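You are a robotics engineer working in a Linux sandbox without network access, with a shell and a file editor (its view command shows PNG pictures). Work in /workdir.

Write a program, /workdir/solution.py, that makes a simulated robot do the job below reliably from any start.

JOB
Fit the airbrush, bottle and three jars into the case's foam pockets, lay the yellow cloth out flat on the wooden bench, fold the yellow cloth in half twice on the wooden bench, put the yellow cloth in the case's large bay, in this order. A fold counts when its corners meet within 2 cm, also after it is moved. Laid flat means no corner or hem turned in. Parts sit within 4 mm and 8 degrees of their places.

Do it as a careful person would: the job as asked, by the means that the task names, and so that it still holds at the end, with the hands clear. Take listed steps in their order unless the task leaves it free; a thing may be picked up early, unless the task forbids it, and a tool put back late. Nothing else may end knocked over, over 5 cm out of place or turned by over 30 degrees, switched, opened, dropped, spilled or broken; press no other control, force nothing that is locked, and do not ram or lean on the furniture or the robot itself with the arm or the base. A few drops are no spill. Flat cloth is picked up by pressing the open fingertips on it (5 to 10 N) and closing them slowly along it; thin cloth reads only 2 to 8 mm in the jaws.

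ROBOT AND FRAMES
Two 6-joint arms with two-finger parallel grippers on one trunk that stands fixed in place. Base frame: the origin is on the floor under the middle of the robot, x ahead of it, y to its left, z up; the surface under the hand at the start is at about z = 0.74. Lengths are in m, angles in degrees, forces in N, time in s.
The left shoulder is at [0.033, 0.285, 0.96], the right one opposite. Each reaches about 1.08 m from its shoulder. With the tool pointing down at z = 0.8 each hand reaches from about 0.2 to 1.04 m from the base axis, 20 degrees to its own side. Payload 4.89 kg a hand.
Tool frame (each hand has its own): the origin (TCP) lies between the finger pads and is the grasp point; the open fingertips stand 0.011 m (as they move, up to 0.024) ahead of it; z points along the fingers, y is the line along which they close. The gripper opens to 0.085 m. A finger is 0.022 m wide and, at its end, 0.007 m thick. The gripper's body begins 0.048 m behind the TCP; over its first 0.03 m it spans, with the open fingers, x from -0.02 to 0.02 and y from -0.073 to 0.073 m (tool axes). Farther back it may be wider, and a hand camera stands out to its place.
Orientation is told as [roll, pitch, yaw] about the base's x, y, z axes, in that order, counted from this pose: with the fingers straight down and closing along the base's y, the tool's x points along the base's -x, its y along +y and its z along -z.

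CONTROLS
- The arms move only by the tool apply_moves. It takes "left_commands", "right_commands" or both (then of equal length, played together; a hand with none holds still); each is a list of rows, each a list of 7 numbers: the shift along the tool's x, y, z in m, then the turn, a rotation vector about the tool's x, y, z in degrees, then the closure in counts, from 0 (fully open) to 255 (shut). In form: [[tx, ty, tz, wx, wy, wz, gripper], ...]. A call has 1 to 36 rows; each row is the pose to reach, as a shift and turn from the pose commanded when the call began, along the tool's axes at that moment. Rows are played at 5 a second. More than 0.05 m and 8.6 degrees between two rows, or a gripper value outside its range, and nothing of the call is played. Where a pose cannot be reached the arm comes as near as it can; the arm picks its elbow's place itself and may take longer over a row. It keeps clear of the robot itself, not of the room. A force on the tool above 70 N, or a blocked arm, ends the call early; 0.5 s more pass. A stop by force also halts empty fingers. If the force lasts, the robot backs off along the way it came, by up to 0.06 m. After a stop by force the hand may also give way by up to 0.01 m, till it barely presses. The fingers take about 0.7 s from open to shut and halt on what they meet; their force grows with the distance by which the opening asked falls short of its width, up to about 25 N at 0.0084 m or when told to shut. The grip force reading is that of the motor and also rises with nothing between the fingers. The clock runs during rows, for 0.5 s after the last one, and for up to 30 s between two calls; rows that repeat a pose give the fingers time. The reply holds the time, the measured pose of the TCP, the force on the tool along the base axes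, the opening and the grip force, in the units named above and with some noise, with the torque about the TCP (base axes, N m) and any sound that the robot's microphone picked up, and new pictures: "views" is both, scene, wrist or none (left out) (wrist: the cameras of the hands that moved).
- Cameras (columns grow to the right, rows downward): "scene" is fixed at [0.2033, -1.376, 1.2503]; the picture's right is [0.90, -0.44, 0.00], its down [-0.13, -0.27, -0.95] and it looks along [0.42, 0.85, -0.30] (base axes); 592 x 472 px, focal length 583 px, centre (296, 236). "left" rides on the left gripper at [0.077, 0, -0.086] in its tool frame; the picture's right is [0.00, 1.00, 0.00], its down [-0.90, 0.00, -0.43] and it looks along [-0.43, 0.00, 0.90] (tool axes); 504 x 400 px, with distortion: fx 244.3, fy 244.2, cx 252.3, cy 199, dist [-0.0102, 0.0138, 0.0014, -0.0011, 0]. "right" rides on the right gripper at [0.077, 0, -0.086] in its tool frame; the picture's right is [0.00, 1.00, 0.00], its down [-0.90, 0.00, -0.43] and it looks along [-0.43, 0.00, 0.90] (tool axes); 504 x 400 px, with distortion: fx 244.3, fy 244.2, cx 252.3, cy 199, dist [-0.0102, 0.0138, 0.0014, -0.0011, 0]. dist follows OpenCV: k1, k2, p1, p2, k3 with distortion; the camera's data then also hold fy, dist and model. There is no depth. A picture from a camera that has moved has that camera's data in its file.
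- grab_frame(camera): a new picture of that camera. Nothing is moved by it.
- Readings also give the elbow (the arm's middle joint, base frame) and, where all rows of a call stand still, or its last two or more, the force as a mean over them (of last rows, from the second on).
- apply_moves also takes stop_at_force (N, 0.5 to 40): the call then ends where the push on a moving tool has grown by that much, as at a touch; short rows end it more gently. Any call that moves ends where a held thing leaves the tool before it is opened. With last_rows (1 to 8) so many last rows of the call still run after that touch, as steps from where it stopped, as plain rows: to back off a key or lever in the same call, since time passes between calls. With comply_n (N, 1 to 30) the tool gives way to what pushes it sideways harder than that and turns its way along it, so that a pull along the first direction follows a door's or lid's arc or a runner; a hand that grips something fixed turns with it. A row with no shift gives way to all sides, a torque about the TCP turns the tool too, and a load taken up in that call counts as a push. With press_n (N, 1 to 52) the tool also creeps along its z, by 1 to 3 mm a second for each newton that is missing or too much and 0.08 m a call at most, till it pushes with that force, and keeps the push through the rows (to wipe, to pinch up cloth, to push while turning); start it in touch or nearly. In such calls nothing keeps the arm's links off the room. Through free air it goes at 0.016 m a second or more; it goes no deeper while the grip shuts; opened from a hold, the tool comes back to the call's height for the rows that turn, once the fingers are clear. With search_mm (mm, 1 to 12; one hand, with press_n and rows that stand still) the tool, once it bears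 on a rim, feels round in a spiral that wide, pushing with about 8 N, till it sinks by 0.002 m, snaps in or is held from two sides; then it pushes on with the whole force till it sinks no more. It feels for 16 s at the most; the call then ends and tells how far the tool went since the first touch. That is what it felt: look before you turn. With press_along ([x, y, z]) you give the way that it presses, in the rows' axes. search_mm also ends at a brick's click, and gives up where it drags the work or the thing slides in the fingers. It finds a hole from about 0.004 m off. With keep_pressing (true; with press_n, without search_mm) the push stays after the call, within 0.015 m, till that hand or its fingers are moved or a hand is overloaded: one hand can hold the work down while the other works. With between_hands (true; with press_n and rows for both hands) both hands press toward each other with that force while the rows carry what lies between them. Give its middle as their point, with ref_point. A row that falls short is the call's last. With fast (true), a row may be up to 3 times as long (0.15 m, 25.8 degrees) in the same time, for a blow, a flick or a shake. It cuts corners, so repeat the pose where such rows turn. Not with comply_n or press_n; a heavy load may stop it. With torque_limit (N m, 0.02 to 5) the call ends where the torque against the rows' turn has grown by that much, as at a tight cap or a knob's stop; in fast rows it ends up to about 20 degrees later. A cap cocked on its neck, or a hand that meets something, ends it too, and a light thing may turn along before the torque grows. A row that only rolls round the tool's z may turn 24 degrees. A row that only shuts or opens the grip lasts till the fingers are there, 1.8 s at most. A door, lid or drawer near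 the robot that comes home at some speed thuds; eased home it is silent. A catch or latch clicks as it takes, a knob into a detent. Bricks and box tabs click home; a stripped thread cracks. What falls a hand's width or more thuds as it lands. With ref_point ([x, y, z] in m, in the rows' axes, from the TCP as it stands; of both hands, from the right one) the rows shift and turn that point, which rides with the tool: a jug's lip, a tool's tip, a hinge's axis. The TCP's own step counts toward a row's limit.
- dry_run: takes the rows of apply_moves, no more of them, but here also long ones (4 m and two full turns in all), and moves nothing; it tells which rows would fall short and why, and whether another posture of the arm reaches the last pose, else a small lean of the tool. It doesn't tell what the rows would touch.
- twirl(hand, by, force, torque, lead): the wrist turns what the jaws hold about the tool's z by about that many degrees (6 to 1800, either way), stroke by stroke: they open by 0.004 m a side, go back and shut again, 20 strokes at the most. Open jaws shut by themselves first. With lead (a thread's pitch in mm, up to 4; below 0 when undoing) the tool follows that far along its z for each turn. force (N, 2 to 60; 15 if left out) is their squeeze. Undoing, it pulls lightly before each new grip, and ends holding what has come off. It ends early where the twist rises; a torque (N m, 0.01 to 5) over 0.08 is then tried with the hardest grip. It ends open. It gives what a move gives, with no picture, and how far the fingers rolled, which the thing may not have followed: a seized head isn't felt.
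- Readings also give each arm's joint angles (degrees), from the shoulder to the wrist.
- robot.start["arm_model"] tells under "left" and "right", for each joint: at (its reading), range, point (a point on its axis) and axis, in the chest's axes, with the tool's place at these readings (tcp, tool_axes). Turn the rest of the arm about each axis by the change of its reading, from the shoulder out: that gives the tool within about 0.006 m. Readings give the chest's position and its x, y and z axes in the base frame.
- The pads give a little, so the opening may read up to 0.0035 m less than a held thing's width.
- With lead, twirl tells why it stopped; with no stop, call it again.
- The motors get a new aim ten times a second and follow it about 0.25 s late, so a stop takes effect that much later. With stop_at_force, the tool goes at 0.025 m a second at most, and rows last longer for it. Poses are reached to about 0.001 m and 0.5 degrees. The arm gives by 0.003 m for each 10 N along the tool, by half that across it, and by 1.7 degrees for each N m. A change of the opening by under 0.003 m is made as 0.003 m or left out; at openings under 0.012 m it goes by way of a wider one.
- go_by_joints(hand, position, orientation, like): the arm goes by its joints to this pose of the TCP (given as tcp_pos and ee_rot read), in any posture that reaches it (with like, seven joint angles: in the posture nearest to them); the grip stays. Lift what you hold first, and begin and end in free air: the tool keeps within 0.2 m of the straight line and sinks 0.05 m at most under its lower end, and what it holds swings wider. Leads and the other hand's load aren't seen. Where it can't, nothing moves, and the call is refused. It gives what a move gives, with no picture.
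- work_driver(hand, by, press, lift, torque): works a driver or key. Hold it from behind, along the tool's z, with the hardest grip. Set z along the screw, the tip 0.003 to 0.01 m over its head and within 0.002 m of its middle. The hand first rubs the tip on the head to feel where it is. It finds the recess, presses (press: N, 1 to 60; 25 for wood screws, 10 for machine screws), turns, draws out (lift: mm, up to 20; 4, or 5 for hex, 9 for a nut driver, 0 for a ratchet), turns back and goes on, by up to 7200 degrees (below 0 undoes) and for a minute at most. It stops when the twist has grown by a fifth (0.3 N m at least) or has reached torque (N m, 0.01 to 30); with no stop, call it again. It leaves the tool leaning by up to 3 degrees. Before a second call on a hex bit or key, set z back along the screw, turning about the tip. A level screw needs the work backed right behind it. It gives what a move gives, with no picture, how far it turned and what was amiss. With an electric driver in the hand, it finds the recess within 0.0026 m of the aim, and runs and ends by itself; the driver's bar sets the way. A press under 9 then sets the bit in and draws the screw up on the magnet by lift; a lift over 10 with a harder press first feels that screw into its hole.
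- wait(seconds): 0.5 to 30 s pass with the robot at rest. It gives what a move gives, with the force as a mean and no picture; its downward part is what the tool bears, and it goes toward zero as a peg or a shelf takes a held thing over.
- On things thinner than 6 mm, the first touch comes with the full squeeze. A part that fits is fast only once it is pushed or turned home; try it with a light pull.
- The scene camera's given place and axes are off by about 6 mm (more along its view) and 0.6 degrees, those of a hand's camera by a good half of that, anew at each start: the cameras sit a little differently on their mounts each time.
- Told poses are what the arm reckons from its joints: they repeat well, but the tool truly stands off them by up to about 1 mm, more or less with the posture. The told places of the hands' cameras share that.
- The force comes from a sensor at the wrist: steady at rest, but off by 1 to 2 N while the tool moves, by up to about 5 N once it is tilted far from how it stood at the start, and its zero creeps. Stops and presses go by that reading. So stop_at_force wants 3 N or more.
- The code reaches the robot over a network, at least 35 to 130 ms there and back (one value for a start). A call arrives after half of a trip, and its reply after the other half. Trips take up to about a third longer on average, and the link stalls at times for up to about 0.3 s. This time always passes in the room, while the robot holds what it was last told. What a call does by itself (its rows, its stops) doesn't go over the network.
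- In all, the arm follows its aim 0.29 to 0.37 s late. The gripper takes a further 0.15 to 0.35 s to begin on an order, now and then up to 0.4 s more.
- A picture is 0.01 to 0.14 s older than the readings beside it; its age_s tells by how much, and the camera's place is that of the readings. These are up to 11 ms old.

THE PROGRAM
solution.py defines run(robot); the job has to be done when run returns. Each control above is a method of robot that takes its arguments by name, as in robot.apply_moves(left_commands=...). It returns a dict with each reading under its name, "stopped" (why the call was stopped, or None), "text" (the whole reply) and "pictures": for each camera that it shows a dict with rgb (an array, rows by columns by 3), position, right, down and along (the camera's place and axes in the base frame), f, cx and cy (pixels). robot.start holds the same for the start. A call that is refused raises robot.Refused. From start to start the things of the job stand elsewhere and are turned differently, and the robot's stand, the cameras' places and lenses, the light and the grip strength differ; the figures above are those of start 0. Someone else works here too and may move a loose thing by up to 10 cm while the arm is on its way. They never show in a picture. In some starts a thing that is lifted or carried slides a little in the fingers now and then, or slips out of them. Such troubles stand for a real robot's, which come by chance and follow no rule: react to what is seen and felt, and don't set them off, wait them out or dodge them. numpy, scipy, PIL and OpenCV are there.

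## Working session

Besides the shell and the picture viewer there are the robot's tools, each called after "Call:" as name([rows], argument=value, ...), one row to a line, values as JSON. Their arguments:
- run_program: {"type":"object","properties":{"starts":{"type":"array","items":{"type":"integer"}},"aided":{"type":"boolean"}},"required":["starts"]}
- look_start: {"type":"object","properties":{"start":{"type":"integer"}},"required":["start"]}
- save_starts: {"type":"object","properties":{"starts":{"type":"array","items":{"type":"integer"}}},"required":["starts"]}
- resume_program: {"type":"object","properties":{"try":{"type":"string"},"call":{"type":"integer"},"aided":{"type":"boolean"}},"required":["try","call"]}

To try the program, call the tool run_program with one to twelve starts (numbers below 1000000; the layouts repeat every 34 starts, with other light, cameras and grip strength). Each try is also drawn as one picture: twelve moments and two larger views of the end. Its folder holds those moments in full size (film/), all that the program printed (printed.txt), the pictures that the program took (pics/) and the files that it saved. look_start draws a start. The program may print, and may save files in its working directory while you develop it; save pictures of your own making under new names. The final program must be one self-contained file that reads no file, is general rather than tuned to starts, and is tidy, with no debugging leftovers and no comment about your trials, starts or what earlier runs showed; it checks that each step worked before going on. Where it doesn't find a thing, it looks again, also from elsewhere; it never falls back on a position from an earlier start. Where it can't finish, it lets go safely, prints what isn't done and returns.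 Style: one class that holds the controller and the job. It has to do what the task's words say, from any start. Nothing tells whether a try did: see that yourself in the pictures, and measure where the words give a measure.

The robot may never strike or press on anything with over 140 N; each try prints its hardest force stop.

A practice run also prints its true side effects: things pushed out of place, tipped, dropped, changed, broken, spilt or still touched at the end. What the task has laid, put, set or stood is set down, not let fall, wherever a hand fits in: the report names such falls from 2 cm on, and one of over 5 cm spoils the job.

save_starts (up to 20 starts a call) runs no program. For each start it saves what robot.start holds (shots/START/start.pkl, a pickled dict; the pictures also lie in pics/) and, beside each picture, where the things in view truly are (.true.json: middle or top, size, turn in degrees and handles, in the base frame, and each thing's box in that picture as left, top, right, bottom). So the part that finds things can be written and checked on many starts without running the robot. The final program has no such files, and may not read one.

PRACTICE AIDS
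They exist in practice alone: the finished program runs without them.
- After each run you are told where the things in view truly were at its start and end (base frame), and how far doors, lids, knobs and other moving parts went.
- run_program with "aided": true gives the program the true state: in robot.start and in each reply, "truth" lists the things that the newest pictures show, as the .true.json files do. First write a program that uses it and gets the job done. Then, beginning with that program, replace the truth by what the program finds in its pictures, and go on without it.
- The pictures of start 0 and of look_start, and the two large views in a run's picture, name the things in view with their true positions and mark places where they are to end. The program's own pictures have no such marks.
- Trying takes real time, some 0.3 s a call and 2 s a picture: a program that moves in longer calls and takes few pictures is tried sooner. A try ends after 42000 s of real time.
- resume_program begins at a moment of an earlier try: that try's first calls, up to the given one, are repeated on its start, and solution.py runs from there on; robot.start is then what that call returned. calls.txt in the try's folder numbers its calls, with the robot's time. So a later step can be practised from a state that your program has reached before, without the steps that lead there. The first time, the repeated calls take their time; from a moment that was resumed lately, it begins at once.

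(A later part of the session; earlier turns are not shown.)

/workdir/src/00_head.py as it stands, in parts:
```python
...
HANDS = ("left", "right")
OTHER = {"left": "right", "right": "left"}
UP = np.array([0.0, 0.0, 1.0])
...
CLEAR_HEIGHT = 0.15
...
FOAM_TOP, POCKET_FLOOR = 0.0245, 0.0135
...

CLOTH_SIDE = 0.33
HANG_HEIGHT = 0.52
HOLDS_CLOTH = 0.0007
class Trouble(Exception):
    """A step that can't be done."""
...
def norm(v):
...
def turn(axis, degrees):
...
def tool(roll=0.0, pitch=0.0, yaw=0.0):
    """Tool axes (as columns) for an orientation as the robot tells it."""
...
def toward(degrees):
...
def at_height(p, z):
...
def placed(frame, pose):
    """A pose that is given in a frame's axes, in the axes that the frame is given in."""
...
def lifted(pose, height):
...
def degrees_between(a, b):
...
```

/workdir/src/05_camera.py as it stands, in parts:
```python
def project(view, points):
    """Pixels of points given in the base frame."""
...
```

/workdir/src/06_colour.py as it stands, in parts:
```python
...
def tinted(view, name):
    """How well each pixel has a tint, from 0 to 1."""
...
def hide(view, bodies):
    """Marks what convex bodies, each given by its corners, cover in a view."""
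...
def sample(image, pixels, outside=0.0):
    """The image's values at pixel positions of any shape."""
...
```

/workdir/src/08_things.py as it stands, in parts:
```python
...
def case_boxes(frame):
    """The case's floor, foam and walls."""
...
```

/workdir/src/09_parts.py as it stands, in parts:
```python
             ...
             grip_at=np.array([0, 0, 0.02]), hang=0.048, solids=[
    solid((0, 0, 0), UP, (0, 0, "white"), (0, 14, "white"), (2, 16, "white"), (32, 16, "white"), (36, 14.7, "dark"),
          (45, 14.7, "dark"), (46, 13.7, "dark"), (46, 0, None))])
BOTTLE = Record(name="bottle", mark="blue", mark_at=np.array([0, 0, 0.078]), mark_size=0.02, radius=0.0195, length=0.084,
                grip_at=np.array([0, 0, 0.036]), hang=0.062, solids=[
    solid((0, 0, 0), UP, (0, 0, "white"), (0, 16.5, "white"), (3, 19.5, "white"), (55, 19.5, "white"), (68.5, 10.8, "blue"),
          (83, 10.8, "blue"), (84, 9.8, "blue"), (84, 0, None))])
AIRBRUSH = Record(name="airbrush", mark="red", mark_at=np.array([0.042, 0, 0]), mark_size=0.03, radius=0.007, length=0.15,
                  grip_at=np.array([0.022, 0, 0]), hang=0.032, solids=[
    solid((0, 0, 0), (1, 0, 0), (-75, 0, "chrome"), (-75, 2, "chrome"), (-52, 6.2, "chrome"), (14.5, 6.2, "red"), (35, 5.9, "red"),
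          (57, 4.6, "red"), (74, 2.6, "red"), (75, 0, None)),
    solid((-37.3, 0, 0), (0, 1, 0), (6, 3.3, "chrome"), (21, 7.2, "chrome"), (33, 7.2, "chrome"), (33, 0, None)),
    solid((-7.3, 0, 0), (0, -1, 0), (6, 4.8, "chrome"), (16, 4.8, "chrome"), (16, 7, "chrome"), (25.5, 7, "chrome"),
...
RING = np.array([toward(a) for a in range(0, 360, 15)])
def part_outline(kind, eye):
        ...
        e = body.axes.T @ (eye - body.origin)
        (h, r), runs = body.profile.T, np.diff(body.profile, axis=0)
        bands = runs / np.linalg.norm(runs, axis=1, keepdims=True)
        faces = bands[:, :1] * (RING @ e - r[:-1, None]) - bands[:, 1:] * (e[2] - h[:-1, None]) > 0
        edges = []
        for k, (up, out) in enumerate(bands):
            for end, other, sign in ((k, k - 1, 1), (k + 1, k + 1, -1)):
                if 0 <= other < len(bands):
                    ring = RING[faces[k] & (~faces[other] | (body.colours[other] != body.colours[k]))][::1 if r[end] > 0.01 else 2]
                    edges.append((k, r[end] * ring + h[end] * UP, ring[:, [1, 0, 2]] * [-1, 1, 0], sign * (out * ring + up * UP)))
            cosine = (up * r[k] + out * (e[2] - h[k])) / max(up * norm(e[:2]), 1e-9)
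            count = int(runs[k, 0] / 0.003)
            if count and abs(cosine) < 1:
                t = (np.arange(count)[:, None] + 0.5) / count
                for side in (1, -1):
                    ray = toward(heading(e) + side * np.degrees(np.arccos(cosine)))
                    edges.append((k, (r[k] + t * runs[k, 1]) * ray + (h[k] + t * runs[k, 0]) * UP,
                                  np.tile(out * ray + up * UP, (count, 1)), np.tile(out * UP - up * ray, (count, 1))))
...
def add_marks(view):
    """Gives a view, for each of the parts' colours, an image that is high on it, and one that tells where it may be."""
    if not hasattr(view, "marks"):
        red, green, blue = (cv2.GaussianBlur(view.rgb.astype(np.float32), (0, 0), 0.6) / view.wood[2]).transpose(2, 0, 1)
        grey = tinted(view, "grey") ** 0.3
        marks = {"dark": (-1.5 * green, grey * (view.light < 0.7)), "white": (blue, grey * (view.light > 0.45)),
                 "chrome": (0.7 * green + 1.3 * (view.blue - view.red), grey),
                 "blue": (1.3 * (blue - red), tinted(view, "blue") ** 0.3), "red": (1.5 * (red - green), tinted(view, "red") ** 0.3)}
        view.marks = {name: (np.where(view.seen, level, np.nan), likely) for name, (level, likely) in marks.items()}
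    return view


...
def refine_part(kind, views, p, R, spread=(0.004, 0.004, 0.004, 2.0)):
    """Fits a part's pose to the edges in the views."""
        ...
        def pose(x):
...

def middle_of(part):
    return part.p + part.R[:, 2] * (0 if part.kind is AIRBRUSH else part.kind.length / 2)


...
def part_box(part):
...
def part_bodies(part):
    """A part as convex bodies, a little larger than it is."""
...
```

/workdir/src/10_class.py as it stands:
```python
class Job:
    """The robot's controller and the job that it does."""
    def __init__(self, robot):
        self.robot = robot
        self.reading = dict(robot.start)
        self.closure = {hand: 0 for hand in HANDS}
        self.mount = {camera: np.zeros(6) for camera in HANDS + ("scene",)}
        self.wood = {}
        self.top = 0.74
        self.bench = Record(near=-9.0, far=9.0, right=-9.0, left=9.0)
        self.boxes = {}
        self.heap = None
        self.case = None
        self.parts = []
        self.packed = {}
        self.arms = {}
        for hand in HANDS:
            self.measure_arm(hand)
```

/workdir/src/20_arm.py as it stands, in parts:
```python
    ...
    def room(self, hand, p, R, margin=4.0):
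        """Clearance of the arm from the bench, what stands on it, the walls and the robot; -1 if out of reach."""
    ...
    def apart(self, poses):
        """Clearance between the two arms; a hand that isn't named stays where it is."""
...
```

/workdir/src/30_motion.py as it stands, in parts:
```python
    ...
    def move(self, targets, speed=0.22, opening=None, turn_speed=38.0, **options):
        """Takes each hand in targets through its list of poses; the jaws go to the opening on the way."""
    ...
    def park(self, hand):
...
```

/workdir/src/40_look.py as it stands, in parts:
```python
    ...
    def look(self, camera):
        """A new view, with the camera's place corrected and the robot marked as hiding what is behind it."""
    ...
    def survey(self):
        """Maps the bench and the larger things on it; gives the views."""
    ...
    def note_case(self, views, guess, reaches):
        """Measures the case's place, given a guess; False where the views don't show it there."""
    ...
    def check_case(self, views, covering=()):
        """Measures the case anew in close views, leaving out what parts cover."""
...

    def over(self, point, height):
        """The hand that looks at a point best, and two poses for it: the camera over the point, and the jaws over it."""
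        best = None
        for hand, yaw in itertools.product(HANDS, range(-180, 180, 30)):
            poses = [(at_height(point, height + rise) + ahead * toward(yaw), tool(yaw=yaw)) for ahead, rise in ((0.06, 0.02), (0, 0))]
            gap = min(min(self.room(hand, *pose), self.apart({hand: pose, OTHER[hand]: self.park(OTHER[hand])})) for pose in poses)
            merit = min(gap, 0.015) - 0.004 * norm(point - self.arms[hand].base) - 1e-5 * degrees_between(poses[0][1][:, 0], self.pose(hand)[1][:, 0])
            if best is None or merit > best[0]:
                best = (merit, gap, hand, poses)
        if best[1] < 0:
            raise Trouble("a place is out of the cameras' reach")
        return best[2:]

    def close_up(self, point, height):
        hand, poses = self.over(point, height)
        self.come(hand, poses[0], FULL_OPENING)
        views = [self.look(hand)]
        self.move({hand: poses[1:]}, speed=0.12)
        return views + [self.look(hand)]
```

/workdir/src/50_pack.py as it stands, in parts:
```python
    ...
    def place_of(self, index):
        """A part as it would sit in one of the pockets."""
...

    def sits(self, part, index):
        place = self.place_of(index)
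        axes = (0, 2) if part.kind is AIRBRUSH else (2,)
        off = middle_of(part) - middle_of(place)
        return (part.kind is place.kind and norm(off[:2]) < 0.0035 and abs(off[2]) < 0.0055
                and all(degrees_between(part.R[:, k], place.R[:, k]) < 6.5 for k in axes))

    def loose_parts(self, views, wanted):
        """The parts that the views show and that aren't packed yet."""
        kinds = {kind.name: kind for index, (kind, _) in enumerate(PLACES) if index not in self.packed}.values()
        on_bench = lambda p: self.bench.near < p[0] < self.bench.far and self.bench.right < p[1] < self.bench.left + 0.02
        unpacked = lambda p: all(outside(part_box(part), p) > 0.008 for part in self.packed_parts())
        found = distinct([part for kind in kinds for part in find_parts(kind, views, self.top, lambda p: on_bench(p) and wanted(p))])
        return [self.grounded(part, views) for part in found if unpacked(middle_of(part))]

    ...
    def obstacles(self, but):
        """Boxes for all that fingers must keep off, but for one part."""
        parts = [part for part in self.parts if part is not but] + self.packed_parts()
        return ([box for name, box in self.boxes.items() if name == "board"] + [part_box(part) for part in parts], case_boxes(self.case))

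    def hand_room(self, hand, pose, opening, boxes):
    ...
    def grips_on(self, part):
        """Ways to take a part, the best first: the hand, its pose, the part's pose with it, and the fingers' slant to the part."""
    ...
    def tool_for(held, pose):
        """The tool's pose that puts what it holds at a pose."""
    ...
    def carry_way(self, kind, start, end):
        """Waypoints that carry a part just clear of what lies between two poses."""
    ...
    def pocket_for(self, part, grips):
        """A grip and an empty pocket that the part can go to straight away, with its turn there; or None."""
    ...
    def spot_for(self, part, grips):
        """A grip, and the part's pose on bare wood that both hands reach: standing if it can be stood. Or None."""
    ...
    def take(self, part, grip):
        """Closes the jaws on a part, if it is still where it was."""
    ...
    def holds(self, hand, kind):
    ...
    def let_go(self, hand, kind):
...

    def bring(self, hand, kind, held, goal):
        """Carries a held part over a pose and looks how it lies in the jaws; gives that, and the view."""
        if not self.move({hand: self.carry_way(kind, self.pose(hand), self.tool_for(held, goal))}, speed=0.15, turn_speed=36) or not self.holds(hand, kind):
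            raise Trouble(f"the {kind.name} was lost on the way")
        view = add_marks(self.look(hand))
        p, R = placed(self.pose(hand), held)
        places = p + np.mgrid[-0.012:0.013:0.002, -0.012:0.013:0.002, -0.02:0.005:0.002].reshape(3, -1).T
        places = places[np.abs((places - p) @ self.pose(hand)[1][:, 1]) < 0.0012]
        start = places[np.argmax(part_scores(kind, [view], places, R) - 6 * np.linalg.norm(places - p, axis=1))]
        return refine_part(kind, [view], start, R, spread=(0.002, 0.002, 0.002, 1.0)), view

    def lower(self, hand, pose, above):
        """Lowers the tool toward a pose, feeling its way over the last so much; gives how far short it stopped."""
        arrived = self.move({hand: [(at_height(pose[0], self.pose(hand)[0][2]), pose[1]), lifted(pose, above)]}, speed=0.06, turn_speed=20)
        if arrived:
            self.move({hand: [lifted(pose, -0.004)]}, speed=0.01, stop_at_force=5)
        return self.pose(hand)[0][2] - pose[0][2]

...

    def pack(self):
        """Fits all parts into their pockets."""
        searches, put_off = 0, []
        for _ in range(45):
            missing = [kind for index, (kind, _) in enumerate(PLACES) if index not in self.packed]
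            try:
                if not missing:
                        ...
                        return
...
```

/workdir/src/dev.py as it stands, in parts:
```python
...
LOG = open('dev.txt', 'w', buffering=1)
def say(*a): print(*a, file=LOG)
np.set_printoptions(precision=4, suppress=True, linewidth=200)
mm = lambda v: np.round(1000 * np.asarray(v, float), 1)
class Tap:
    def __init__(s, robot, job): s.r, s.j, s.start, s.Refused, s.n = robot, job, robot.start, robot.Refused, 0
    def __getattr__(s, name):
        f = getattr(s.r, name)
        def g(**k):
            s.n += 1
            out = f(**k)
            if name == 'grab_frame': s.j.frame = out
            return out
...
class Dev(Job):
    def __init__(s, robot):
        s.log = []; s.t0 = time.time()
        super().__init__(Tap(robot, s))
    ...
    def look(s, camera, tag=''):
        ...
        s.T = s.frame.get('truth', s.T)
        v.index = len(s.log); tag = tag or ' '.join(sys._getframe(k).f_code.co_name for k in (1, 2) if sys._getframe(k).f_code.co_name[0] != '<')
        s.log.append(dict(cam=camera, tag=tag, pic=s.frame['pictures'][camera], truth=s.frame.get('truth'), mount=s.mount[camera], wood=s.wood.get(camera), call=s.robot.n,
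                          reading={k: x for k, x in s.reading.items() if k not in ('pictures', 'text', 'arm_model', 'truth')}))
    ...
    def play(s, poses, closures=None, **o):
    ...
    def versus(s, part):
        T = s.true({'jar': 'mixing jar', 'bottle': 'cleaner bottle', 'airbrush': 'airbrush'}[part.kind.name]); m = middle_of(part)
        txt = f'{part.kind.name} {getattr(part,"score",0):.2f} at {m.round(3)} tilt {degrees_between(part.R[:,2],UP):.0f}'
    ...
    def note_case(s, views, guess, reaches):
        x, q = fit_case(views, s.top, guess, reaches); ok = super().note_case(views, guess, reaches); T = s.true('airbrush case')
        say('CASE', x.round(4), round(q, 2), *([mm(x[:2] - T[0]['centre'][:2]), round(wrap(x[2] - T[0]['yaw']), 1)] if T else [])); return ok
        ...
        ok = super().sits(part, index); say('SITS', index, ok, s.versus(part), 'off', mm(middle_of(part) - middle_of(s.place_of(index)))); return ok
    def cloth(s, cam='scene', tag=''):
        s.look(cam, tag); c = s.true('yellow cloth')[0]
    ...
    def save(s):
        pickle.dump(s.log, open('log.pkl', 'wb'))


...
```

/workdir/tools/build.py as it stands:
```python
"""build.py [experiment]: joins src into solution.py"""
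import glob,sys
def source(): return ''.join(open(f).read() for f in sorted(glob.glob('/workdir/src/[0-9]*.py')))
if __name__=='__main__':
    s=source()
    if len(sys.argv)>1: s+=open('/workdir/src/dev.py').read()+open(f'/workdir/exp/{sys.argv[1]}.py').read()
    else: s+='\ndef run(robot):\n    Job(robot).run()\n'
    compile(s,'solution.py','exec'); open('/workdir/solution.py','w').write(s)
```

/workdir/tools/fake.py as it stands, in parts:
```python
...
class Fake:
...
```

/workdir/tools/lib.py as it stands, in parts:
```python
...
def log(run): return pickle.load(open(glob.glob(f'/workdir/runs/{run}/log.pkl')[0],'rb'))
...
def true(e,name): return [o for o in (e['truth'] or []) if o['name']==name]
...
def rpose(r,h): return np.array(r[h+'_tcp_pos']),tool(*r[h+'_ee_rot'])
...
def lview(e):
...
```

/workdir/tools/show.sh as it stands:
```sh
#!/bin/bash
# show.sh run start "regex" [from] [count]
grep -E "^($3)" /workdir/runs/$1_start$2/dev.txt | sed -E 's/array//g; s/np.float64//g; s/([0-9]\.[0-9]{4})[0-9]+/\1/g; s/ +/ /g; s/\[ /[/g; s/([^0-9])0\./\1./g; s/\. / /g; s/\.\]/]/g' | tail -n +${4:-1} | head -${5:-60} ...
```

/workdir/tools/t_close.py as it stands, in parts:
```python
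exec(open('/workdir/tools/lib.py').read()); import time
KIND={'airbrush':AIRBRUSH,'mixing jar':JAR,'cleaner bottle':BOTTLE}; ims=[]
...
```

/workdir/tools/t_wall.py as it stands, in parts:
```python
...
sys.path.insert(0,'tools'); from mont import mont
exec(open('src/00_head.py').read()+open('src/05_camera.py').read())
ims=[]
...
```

View /workdir/v/a.png

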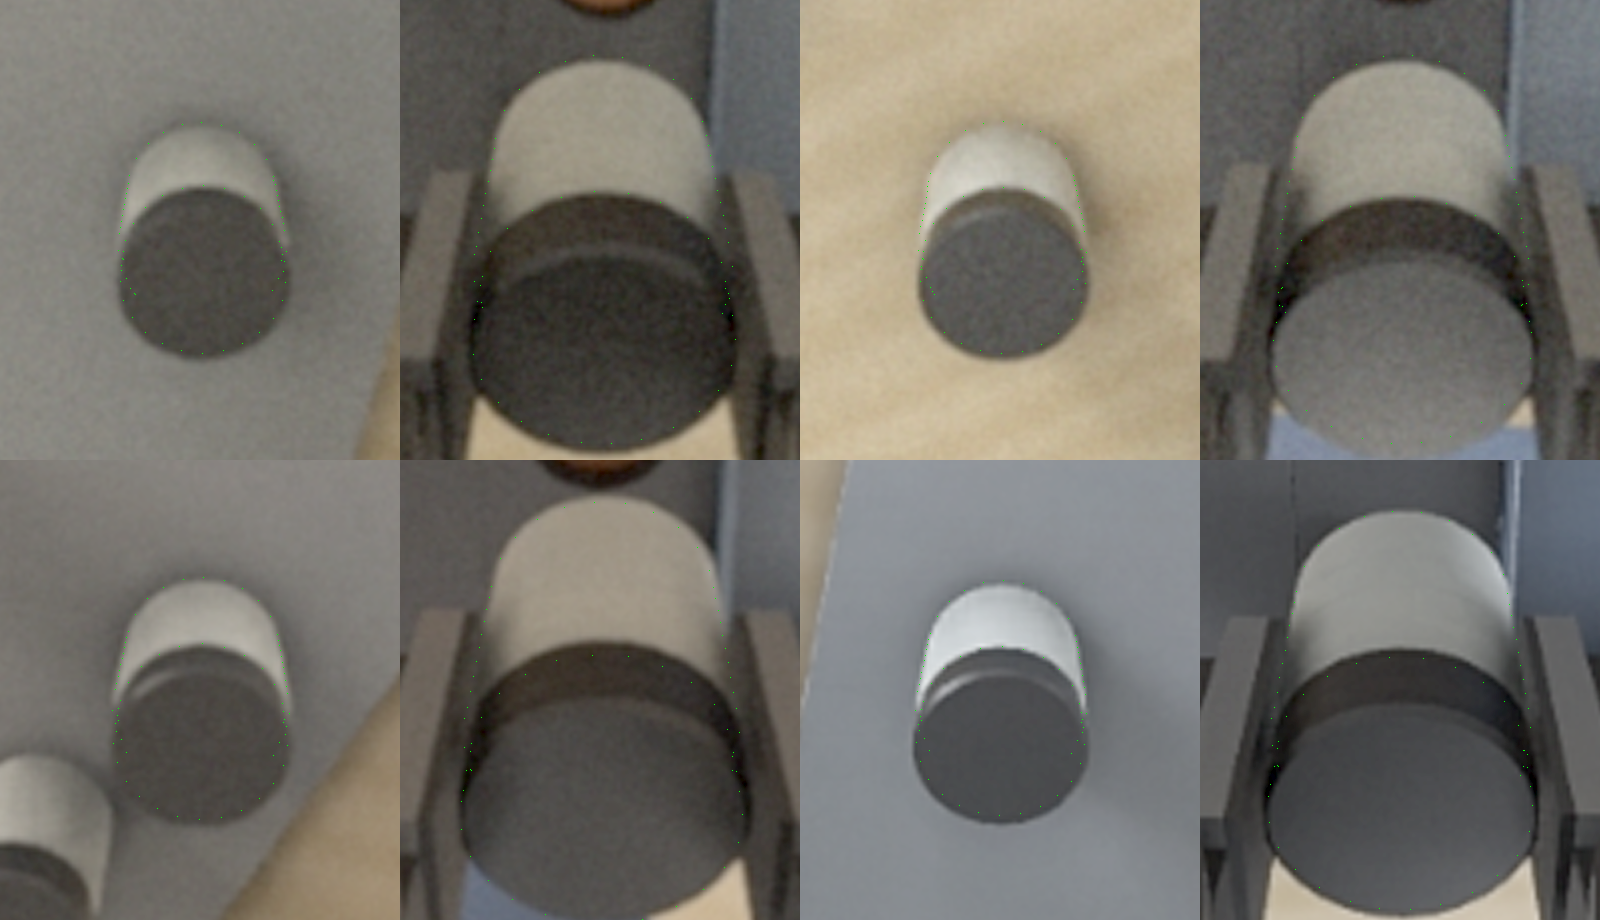

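```bash
cd /workdir && python3 - <<'E'
import re
def sub(f,a,b,n=1):
    s=open(f).read(); assert s.count(a)>=1,(f,a); open(f,'w').write(s.replace(a,b,n))
def cut(f,a,b,new):
    s=open(f).read(); i=s.index(a); k=s.index(b,i); open(f,'w').write(s[:i]+new+s[k:])
sub('src/09_parts.py','''(0, 14, "white"), (2, 16, "white"), (32, 16, "white"), (36, 14.7, "dark"),
          (45, 14.7, "dark"), (46, 13.7, "dark"), (46, 0, None))])''','''(0, 13.5, "white"), (3, 16, "white"), (33, 16, "white"), (36, 15.3, "dark"),
          (45.2, 15.3, "dark"), (46, 14.5, "dark"), (46, 0, None))])''')
sub('src/09_parts.py','''(0, 0, "white"), (0, 16.5, "white"), (3, 19.5, "white"), (55, 19.5, "white"), (68.5, 10.8, "blue"),
          (83, 10.8, "blue"), (84, 9.8, "blue"), (84, 0, None))])''','''(0, 0, "white"), (0, 16.5, "white"), (3, 19.5, "label"), (55, 19.5, "white"), (68.5, 11, "blue"),
          (83.2, 11, "blue"), (84, 10.2, "blue"), (84, 0, None))])''')
sub('src/09_parts.py','''(body.colours[other] != body.colours[k]))]''','''(body.colours[other] != body.colours[k] and "label" not in (body.colours[other], body.colours[k])))]''') if False else None
sub('src/09_parts.py','''                    ring = RING[faces[k] & (~faces[other] | (body.colours[other] != body.colours[k]))][::1 if r[end] > 0.01 else 2]
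''','''                    border = body.colours[other] != body.colours[k] and "label" not in (body.colours[other], body.colours[k])
                    ring = RING[faces[k] & (~faces[other] | border)][::1 if r[end] > 0.01 else 2]
''')
sub('src/09_parts.py','''        marks = {"dark"''','''        pale = 0.7 * green + 1.3 * (view.blue - view.red)
        marks = {"dark"''')
sub('src/09_parts.py','''"chrome": (0.7 * green + 1.3 * (view.blue - view.red), grey),''','''"chrome": (pale, grey), "label": (pale, (view.blue - view.red > 0.15) * 1.0),''')
sub('src/09_parts.py','''def middle_of(part):''','''def sunk(kind):
    """A jar or the bottle, as far as it stands out of its pocket."""
    body = kind.solids[0]
    depth = FOAM_TOP - POCKET_FLOOR
    profile = np.vstack([(depth, 0), (depth, kind.radius), body.profile[3:]])
    return Record(**{**vars(kind), "solids": [Record(**{**vars(body), "profile": profile, "colours": body.colours[2:3] + body.colours[2:]})]})


def middle_of(part):''')
cut('src/40_look.py','    def over(self','    def close_up','''    def over(self, point, height):
        """The hand that looks at a point best, and two poses for it: the camera over the point, and aslant of it."""
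        best = None
        for lean, hand, yaw in itertools.product((0, 14, 26), HANDS, range(-180, 180, 30)):
            frame = at_height(point, self.top), turn(np.cross(UP, [0.3, 0, 0] - at_height(point, 0)), lean)
            poses = [placed(frame, ((height - self.top + 0.001 * lean) * UP + ahead * toward(yaw), tool(yaw=yaw))) for ahead in (0.06, -0.04)]
            gap = min(min(self.room(hand, *pose), self.apart({hand: pose, OTHER[hand]: self.park(OTHER[hand])})) for pose in poses)
            merit = (min(gap, 0.015) - 3e-4 * lean - 0.004 * norm(point - self.arms[hand].base)
                     - 1e-5 * degrees_between(poses[0][1][:, 0], self.pose(hand)[1][:, 0]))
            if best is None or merit > best[0]:
                best = (merit, gap, hand, poses)
        if best[1] < 0:
            raise Trouble("a place is out of the cameras' reach")
        return best[2:]

''')
cut('src/50_pack.py','    def sits(self','    def loose_parts','''    def stands_empty(self, index, views):
        """Whether a pocket's orange floor shows."""
        place = self.place_of(index)
        floor = at_height(place.p, self.top + POCKET_FLOOR) + (np.linspace(-0.05, 0.05, 21)[:, None] * place.R[:, 0] if index == 0 else 0.007 * RING)
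        shares = [sample(tinted(view, "orange") * view.seen, project(view, floor)).mean() for view in views]
        return max(shares) > 0.35

    def part_in(self, index, views):
        """The part that is in or on a pocket, as it is seen; it has the pocket's index where it sits as it should."""
        place = self.place_of(index)
        kind, starts = place.kind, [(place.p, place.R)]
        if kind is AIRBRUSH:
            starts += [(place.p + 0.007 * UP, place.R @ turn(toward(way), 9)) for way in range(0, 360, 90)]
        fits = [refine_part(kind if kind is AIRBRUSH else sunk(kind), views, *start) for start in starts]
        part = max(fits, key=lambda fit: fit.score + 0.04 * (fit is fits[0]))
        part.kind, part.views, part.steady = kind, views, False
        off = middle_of(part) - middle_of(place)
        level = degrees_between(part.R[:, 0 if kind is AIRBRUSH else 2], place.R[:, 0 if kind is AIRBRUSH else 2]) < 6
        part.sits = part.score > (0.6 if kind is AIRBRUSH else 0.2) and norm(off[:2]) < 0.0035 and abs(off[2]) < 0.0045 and level
        return part

''')
sub('src/50_pack.py',"it has the pocket's index where it sits as it should","with whether it sits as it should")
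sub('src/50_pack.py','''        return ([box for name, box in self.boxes.items() if name == "board"] + [part_box(part) for part in parts], case_boxes(self.case))
''','''        at_home = but.kind is AIRBRUSH and norm((but.p - self.place_of(0).p)[:2]) < 0.008
        return ([box for name, box in self.boxes.items() if name == "board"] + [part_box(part) for part in parts],
                [] if at_home else case_boxes(self.case))
''')
cut('src/50_pack.py','    def bring(self','    def pack(self','''    def bring(self, hand, kind, end):
        """Carries a held part till the tool is over a pose, and looks."""
        if not self.move({hand: self.carry_way(kind, self.pose(hand), end)}, speed=0.15, turn_speed=36) or not self.holds(hand, kind):
            raise Trouble(f"the {kind.name} was lost on the way")
        return self.look(hand)

    def lower(self, hand, end):
        """Lowers the tool toward a pose, feeling its way over the last stretch; gives how far short it stopped."""
        if self.move({hand: [(at_height(end[0], self.pose(hand)[0][2]), end[1]), lifted(end, 0.022)]}, speed=0.06, turn_speed=20):
            self.move({hand: [lifted(end, -0.006)]}, speed=0.01, stop_at_force=5)
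        return self.pose(hand)[0][2] - end[0][2]

    def set_down(self, part, grip, goal):
        """Sets a held part down on bare wood; False where something is in the way there."""
        end = self.tool_for(grip.held, goal)
        view = self.bring(grip.hand, part.kind, end)
        held = Record(kind=part.kind, p=goal[0] + self.pose(grip.hand)[0] - end[0], R=goal[1])
        hide(view, [body + way for body in part_bodies(held) for way in (0.008 * RING[::6] - 0.005 * UP)])
        pixels = project(view, at_height(goal[0], self.top) + (part.kind.radius + 0.008) * RING)
        seen = sample(view.seen, pixels) > 0.99
        if (sample(tinted(view, "wood") ** 0.3, pixels)[seen] < 0.3).sum() > 4:
            return False
        self.lower(grip.hand, end)
        self.let_go(grip.hand, part.kind)
        self.parts.append(Record(kind=part.kind, p=goal[0], R=goal[1], score=1.0))
        return True

    def fit_in(self, part, grip, index, yaw):
        """Puts a held part into a pocket; False where it doesn't go in."""
        hand, kind = grip.hand, part.kind
        end = lambda: self.tool_for(grip.held, (self.place_of(index).p, self.case[1] @ turn(UP, yaw)))
        for _ in range(2):
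            view = self.bring(hand, kind, end())
            p, R = placed(self.pose(hand), grip.held)
            if not self.check_case([view], [Record(kind=kind, p=p, R=R)]):
                return False
            short = self.lower(hand, end())
            if 0.003 < short < 0.02 and self.holds(hand, kind):
                self.play({hand: [self.pose(hand)] * 3}, press_n=8, search_mm=4)
            if self.pose(hand)[0][2] - end()[0][2] < 0.005 or not self.holds(hand, kind):
                self.let_go(hand, kind)
                return True
        return False

    def check_pockets(self, indices):
        """Looks which of some pockets hold their parts as they should; a part that sits badly counts as loose."""
        places = [self.place_of(index) for index in indices]
        views = [add_marks(view) for view in self.close_up(np.mean([place.p for place in places], axis=0), self.top + CLEAR_HEIGHT)]
        if not self.check_case(views, places):
            self.survey()
            if not self.check_case(views, [self.place_of(index) for index in indices]):
                return False
        for index in indices:
            self.packed.discard(index)
            if not self.stands_empty(index, views):
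                part = self.part_in(index, views)
                if part.sits:
                    self.packed.add(index)
                else:
                    self.advance(part)
                    return False
        return self.packed.issuperset(indices)

    def advance(self, part):
        """Takes a part one step on: into its pocket, or else to where it is better to be had. False if it is hemmed in."""
        grips = self.grips_on(part)
        plan = self.pocket_for(part, grips) or self.spot_for(part, grips)
        if not plan:
            return False
        grip, into_pocket = plan[0], len(plan) == 3
        self.take(part, grip)
        self.parts = [other for other in self.parts if other is not part]
        origin = self.pose(grip.hand)
        if not (self.fit_in if into_pocket else self.set_down)(part, *plan):
            self.bring(grip.hand, part.kind, origin)
            self.lower(grip.hand, origin)
            self.let_go(grip.hand, part.kind)
            raise Trouble(f"the {part.kind.name} couldn't be put where it was to go")
        if into_pocket:
            self.packed.add(plan[1])
            self.check_pockets([plan[1]])
        return True

''')
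sub('src/10_class.py','self.packed = {}','self.packed = set()')
sub('src/50_pack.py','for _ in range(45):','for _ in range(PACK_STEPS):')
sub('src/00_head.py','CLOTH_SIDE = 0.33\n','PACK_STEPS = 22\n\nCLOTH_SIDE = 0.33\n')
cut('src/dev.py','    def bring(s','    def lower(s','')
sub('src/dev.py','''hand, pose, above):
        d = super().lower(hand, pose, above)''','''hand, pose):
        d = super().lower(hand, pose)''')
cut('src/dev.py','    def sits(s','    def cloth(s','''    def part_in(s, index, views):
        part = super().part_in(index, views); say('SITS', index, part.sits, s.versus(part), 'off', mm(middle_of(part) - middle_of(s.place_of(index)))); return part
    def stands_empty(s, index, views):
        e = super().stands_empty(index, views)
        if e: say('EMPTY', index)
        return e
''')
sub('src/dev.py','''def say(*a): print(*a, file=LOG)
''','''_print = print
def say(*a): _print(*a, file=LOG)
def print(*a, **k): say('PRINT', *a); _print(*a, **k)
''')
sub('src/dev.py',"if sys._getframe(k).f_code.co_name[0] != '<')","if sys._getframe(k).f_code.co_name[0] != '<')\n        tag = tag.replace('look ', '')")
sub('src/dev.py',"for k in (1, 2) if","for k in (1, 2, 3) if")
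E
cat > /tmp/a.py <<'E'
exec(open('/workdir/tools/lib.py').read())
from fake import Fake
for s in (0,3,5,7):
    L=log(f'010_start{s}'); j=Job(Fake(s)); n=0
    for i,e in enumerate(L[:90]):
        if e['tag']!='look close_up' or L[i+1]['tag']!='look close_up' or L[i-1]['tag']!='look bring': continue
        c=true(e,'airbrush case'); p,R=rpose(L[i+1]['reading'],e['cam'])
        if not c or norm((c[0]['centre']-p)[:2])>.16: continue
        V=[add_marks(lview(x)) for x in L[i:i+2]]; j.note_case(V,np.r_[c[0]['centre'][:2],c[0]['yaw']],(3,2)); out=''
        for k in range(5):
            pl=j.place_of(k); T=[o for o in e['truth'] if o['name'] in('airbrush','mixing jar','cleaner bottle') and norm((o['centre']-pl.p)[:2])<.02]
            if norm((pl.p-p)[:2])>.03 and not T: continue
            if j.stands_empty(k,V): out+=f' {k}:empty({len(T)})'; continue
            q=j.part_in(k,V); out+=f" {k}:{'OK' if q.sits else 'BAD'} {q.score:.2f} {((middle_of(q)-middle_of(pl))*1e3).round(0).astype(int)} {[(round((o['centre'][2]-middle_of(pl)[2])*1e3),o['tilt']) for o in T]}"
        print(s,i,out.replace('0.','.').replace('  ',' ').replace('[ ','[')); n+=1
        if n>3: break
    del L
E
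python3 /tmp/a.py; python3 tools/t_close.py x 0 1 2 3 4
```

```text
0 14  0:OK .86 [0 1 0] [(-1, 2)]
0 24  0:BAD .70 [0 1 4] [(-1, 2)] 1:OK .80 [0 1 0] [(-1, 0)]
0 30  0:OK .78 [-2 1 4] [(-1, 2)] 1:OK .83 [1 0 0] [(-1, 0)] 2:BAD -.06 [-1 -1 -2] [(-1, 0)]
0 47  0:OK .74 [-1 1 -1] [(-1, 2)] 1:OK .77 [1 1 0] [(-1, 0)] 2:BAD .11 [-1 0 -1] [(-1, 0)] 3:BAD -.07 [0 0 -1] [(-1, 0)]
3 18  0:OK .88 [1 1 -1] [(-1, 2)]
3 32  0:OK .84 [0 0 -1] [(-1, 2)] 1:OK .85 [0 0 -1] [(-1, 0)]
3 38  0:OK .85 [0 0 -3] [(-1, 2)] 1:OK .86 [1 0 -1] [(-1, 0)] 2:OK .23 [0 0 -4] [(-1, 0)]
3 72  0:OK .83 [1 0 0] [(-1, 2)] 1:OK .82 [-1 1 0] [(-1, 0)] 2:OK .26 [0 -1 -2] [(-1, 0)] 3:OK .23 [1 -1 -3] [(-1, 0)]
5 14  0:OK .85 [-1 -1 1] [(0, 2)]
5 20  0:OK .77 [-1 -1 1] [(0, 2)] 2:BAD .17 [0 -1 -2] [(-1, 0)]
5 54  0:OK .81 [0 -1 0] [(-1, 2)] 2:OK .23 [1 1 -4] [(-1, 0)] 3:BAD .05 [2 -1 1] [(1, 119)]
5 72  0:OK .82 [1 0 0] [(-1, 2)] 1:OK .87 [1 0 -1] [(-1, 0)] 2:BAD -.05 [-2 -1 0] [(3, 31)] 3:BAD .05 [2 1 2] [(1, 120)]
7 14  0:OK .84 [0 0 -3] [(-1, 2)]
7 28  0:OK .77 [0 1 -4] [(-1, 2)] 1:OK .82 [-1 -1 0] [(-1, 0)]
7 34  0:OK .75 [-1 -1 -1] [(-1, 2)] 1:OK .84 [0 -1 1] [(-1, 0)] 2:BAD .16 [1 0 -5] [(-1, 0)]
0  a .85 [1.  1.8 -1. ] 1/2 -.3; j .61 [1.1 1.1 .1] 89/90 ; j .57 [1.4 .4 -.8] 0/0 ; j .59[.43] [1.5 .8 -1.1] 0/0 ; b .81 [.6 .6 -.1] 91/90 ; t 5.5
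1  a .90 [.2 .3 -.3] 1/2 -.3; j .63 [.8 -.5 . ] 89/90 ; j .61 [.1 -.5 -.4] 1/0 ; b .84 [1. .4 .4] 0/0 ; t 3.3
2  a .74 [.1 -.9 -6.2] 0/10 -.6; j .54 [1.3 -.2 -1.4] 1/0 ; j .73 [.3 -.1 .5] 88/90 ; b .80 [.7 -.6 .4] 90/90 ; t 2.5
3  a .84 [. .6 1.2] 1/2 .1; j .54 [.6 -.5 -.4] 1/0 ; j .47 [.1 .7 -.2] 89/91 ; j .60[.49, .47] [.2 -.3 -.6] 1/0 ; b .85 [-. -.2 3.2] 93/90 ; t 5.8
4  a .76 [1.1 -.8 -.7] 1/2 .3; j .69 [.6 -.3 -. ] 89/90 ; j .62[.49, .39, .35] [1.2 -1.2 -.3] 1/0 ; b .82 [.7 -1.1 1.4] 91/90 ; t 5.2
```

```bash
cd /workdir && cat > tools/ed.py <<'E'
def sub(f,a,b,n=1):
    f='/workdir/src/'+f if '/' not in f else f
    s=open(f).read(); assert s.count(a)>=1,(f,a); open(f,'w').write(s.replace(a,b,n))
def cut(f,a,b,new):
    f='/workdir/src/'+f if '/' not in f else f
    s=open(f).read(); i=s.index(a); k=s.index(b,i) if b else len(s); open(f,'w').write(s[:i]+new+s[k:])
E
python3 - <<'E'
exec(open('/workdir/tools/ed.py').read())
cut('09_parts.py','def sunk(kind):','def middle_of','''def sunk(kind):
    """A jar or the bottle, as far as it stands out of its pocket and from the dark foam."""
    body, depth = kind.solids[0], FOAM_TOP - POCKET_FLOOR
    colours = ["faint" if colour == "dark" else colour for colour in body.colours[2:3] + body.colours[2:]]
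    body = Record(**{**vars(body), "profile": np.vstack([(depth, 0), (depth, kind.radius), body.profile[3:]]), "colours": colours})
    return Record(**{**vars(kind), "solids": [body], "mark": "white"})


''')
sub('09_parts.py','''"red": (1.5 * (red - green), tinted(view, "red") ** 0.3)}''','''"red": (1.5 * (red - green), tinted(view, "red") ** 0.3),
                 "faint": (np.nan, grey)}''')
sub('50_pack.py','''        off = middle_of(part) - middle_of(place)
        level = degrees_between(part.R[:, 0 if kind is AIRBRUSH else 2], place.R[:, 0 if kind is AIRBRUSH else 2]) < 6
        part.sits = part.score > (0.6 if kind is AIRBRUSH else 0.2) and norm(off[:2]) < 0.0035 and abs(off[2]) < 0.0045 and level
''','''        off, axis = middle_of(part) - middle_of(place), 0 if kind is AIRBRUSH else 2
        part.sits = (part.score > (0.55 if kind is AIRBRUSH else 0.25) and norm(off[:2]) < 0.0035 and -0.008 < off[2] < 0.0055
                     and degrees_between(part.R[:, axis], place.R[:, axis]) < 6)
''')
E
python3 /tmp/a.py 2>&1 | grep " 2:"; python3 tools/build.py p1; rm -rf runs/010_start*/pics
```

```text
0 30  0:OK .78 [-2 1 4] [(-1, 2)] 1:OK .72 [1 0 0] [(-1, 0)] 2:BAD .24 [-2 -1 1] [(-1, 0)]
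0 47  0:OK .74 [-1 1 -1] [(-1, 2)] 1:OK .74 [1 1 0] [(-1, 0)] 2:OK .46 [-1 0 0] [(-1, 0)] 3:OK .39 [0 0 2] [(-1, 0)]
3 38  0:OK .85 [0 0 -3] [(-1, 2)] 1:OK .78 [1 0 -1] [(-1, 0)] 2:OK .45 [-1 -1 0] [(-1, 0)]
3 72  0:OK .83 [1 0 0] [(-1, 2)] 1:OK .77 [-1 1 0] [(-1, 0)] 2:OK .64 [0 -1 -1] [(-1, 0)] 3:OK .44 [0 -1 0] [(-1, 0)]
5 20  0:OK .77 [-1 -1 1] [(0, 2)] 2:OK .47 [-1 -1 1] [(-1, 0)]
5 54  0:OK .81 [0 -1 0] [(-1, 2)] 2:OK .45 [0 1 0] [(-1, 0)] 3:BAD .07 [2 1 0] [(1, 119)]
5 72  0:OK .82 [1 0 0] [(-1, 2)] 1:OK .78 [1 0 -1] [(-1, 0)] 2:BAD .06 [-6 -2 -1] [(3, 31)] 3:BAD .10 [2 1 2] [(1, 120)]
7 34  0:OK .75 [-1 -1 -1] [(-1, 2)] 1:OK .71 [0 -1 1] [(-1, 0)] 2:OK .33 [0 -1 -1] [(-1, 0)]
```

```bash
cd /workdir && for s in 0 1 2 3 5 7; do grep "^   \[" runs/010_start$s/dev.txt | tail -1 | cut -c1-24; done; awk '/^   \[/{gsub(/[\[\]\/]/," "); if($3-p>25) print $1, $2-q, $3-p; p=$3; q=$2}' runs/010_start1/dev.txt | head -20; python3 - <<'E'
exec(open('/workdir/tools/ed.py').read())
sub('dev.py','''            s.n += 1
            out = f(**k)
''','''            s.n += 1; t = time.time()
            if t - s.j.t0 > s.j.limit: raise SystemError('real time is up')
            out = f(**k); s.spent[name] = s.spent.get(name, 0) + time.time() - t
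''')
sub('dev.py','''robot.Refused, 0
''','''robot.Refused, 0; s.spent = {}
''')
sub('dev.py','''s.log = []; s.t0 = time.time()''','''s.log = []; s.t0 = time.time(); s.limit = 1800''')
sub('dev.py','''        pickle.dump(s.log''','''        say('TIME', round(time.time() - s.t0), {k: round(v) for k, v in s.robot.spent.items()}, 'cpu', round(time.process_time()), 'pictures', len(s.log))
        pickle.dump(s.log''')
E
python3 tools/build.py p1
```

```text
   [1720 3498/11606] r [
   [401 621/1431] l [0.7
   [747 1431/3588] l [0.
   [675 1184/2986] l [0.
   [960 1608/4490] r [0.
   [2099 5044/15718] r [
26 20 70
96 18 39
121 18 48
186 19 49
241 34 95
296 34 104
351 34 125
```

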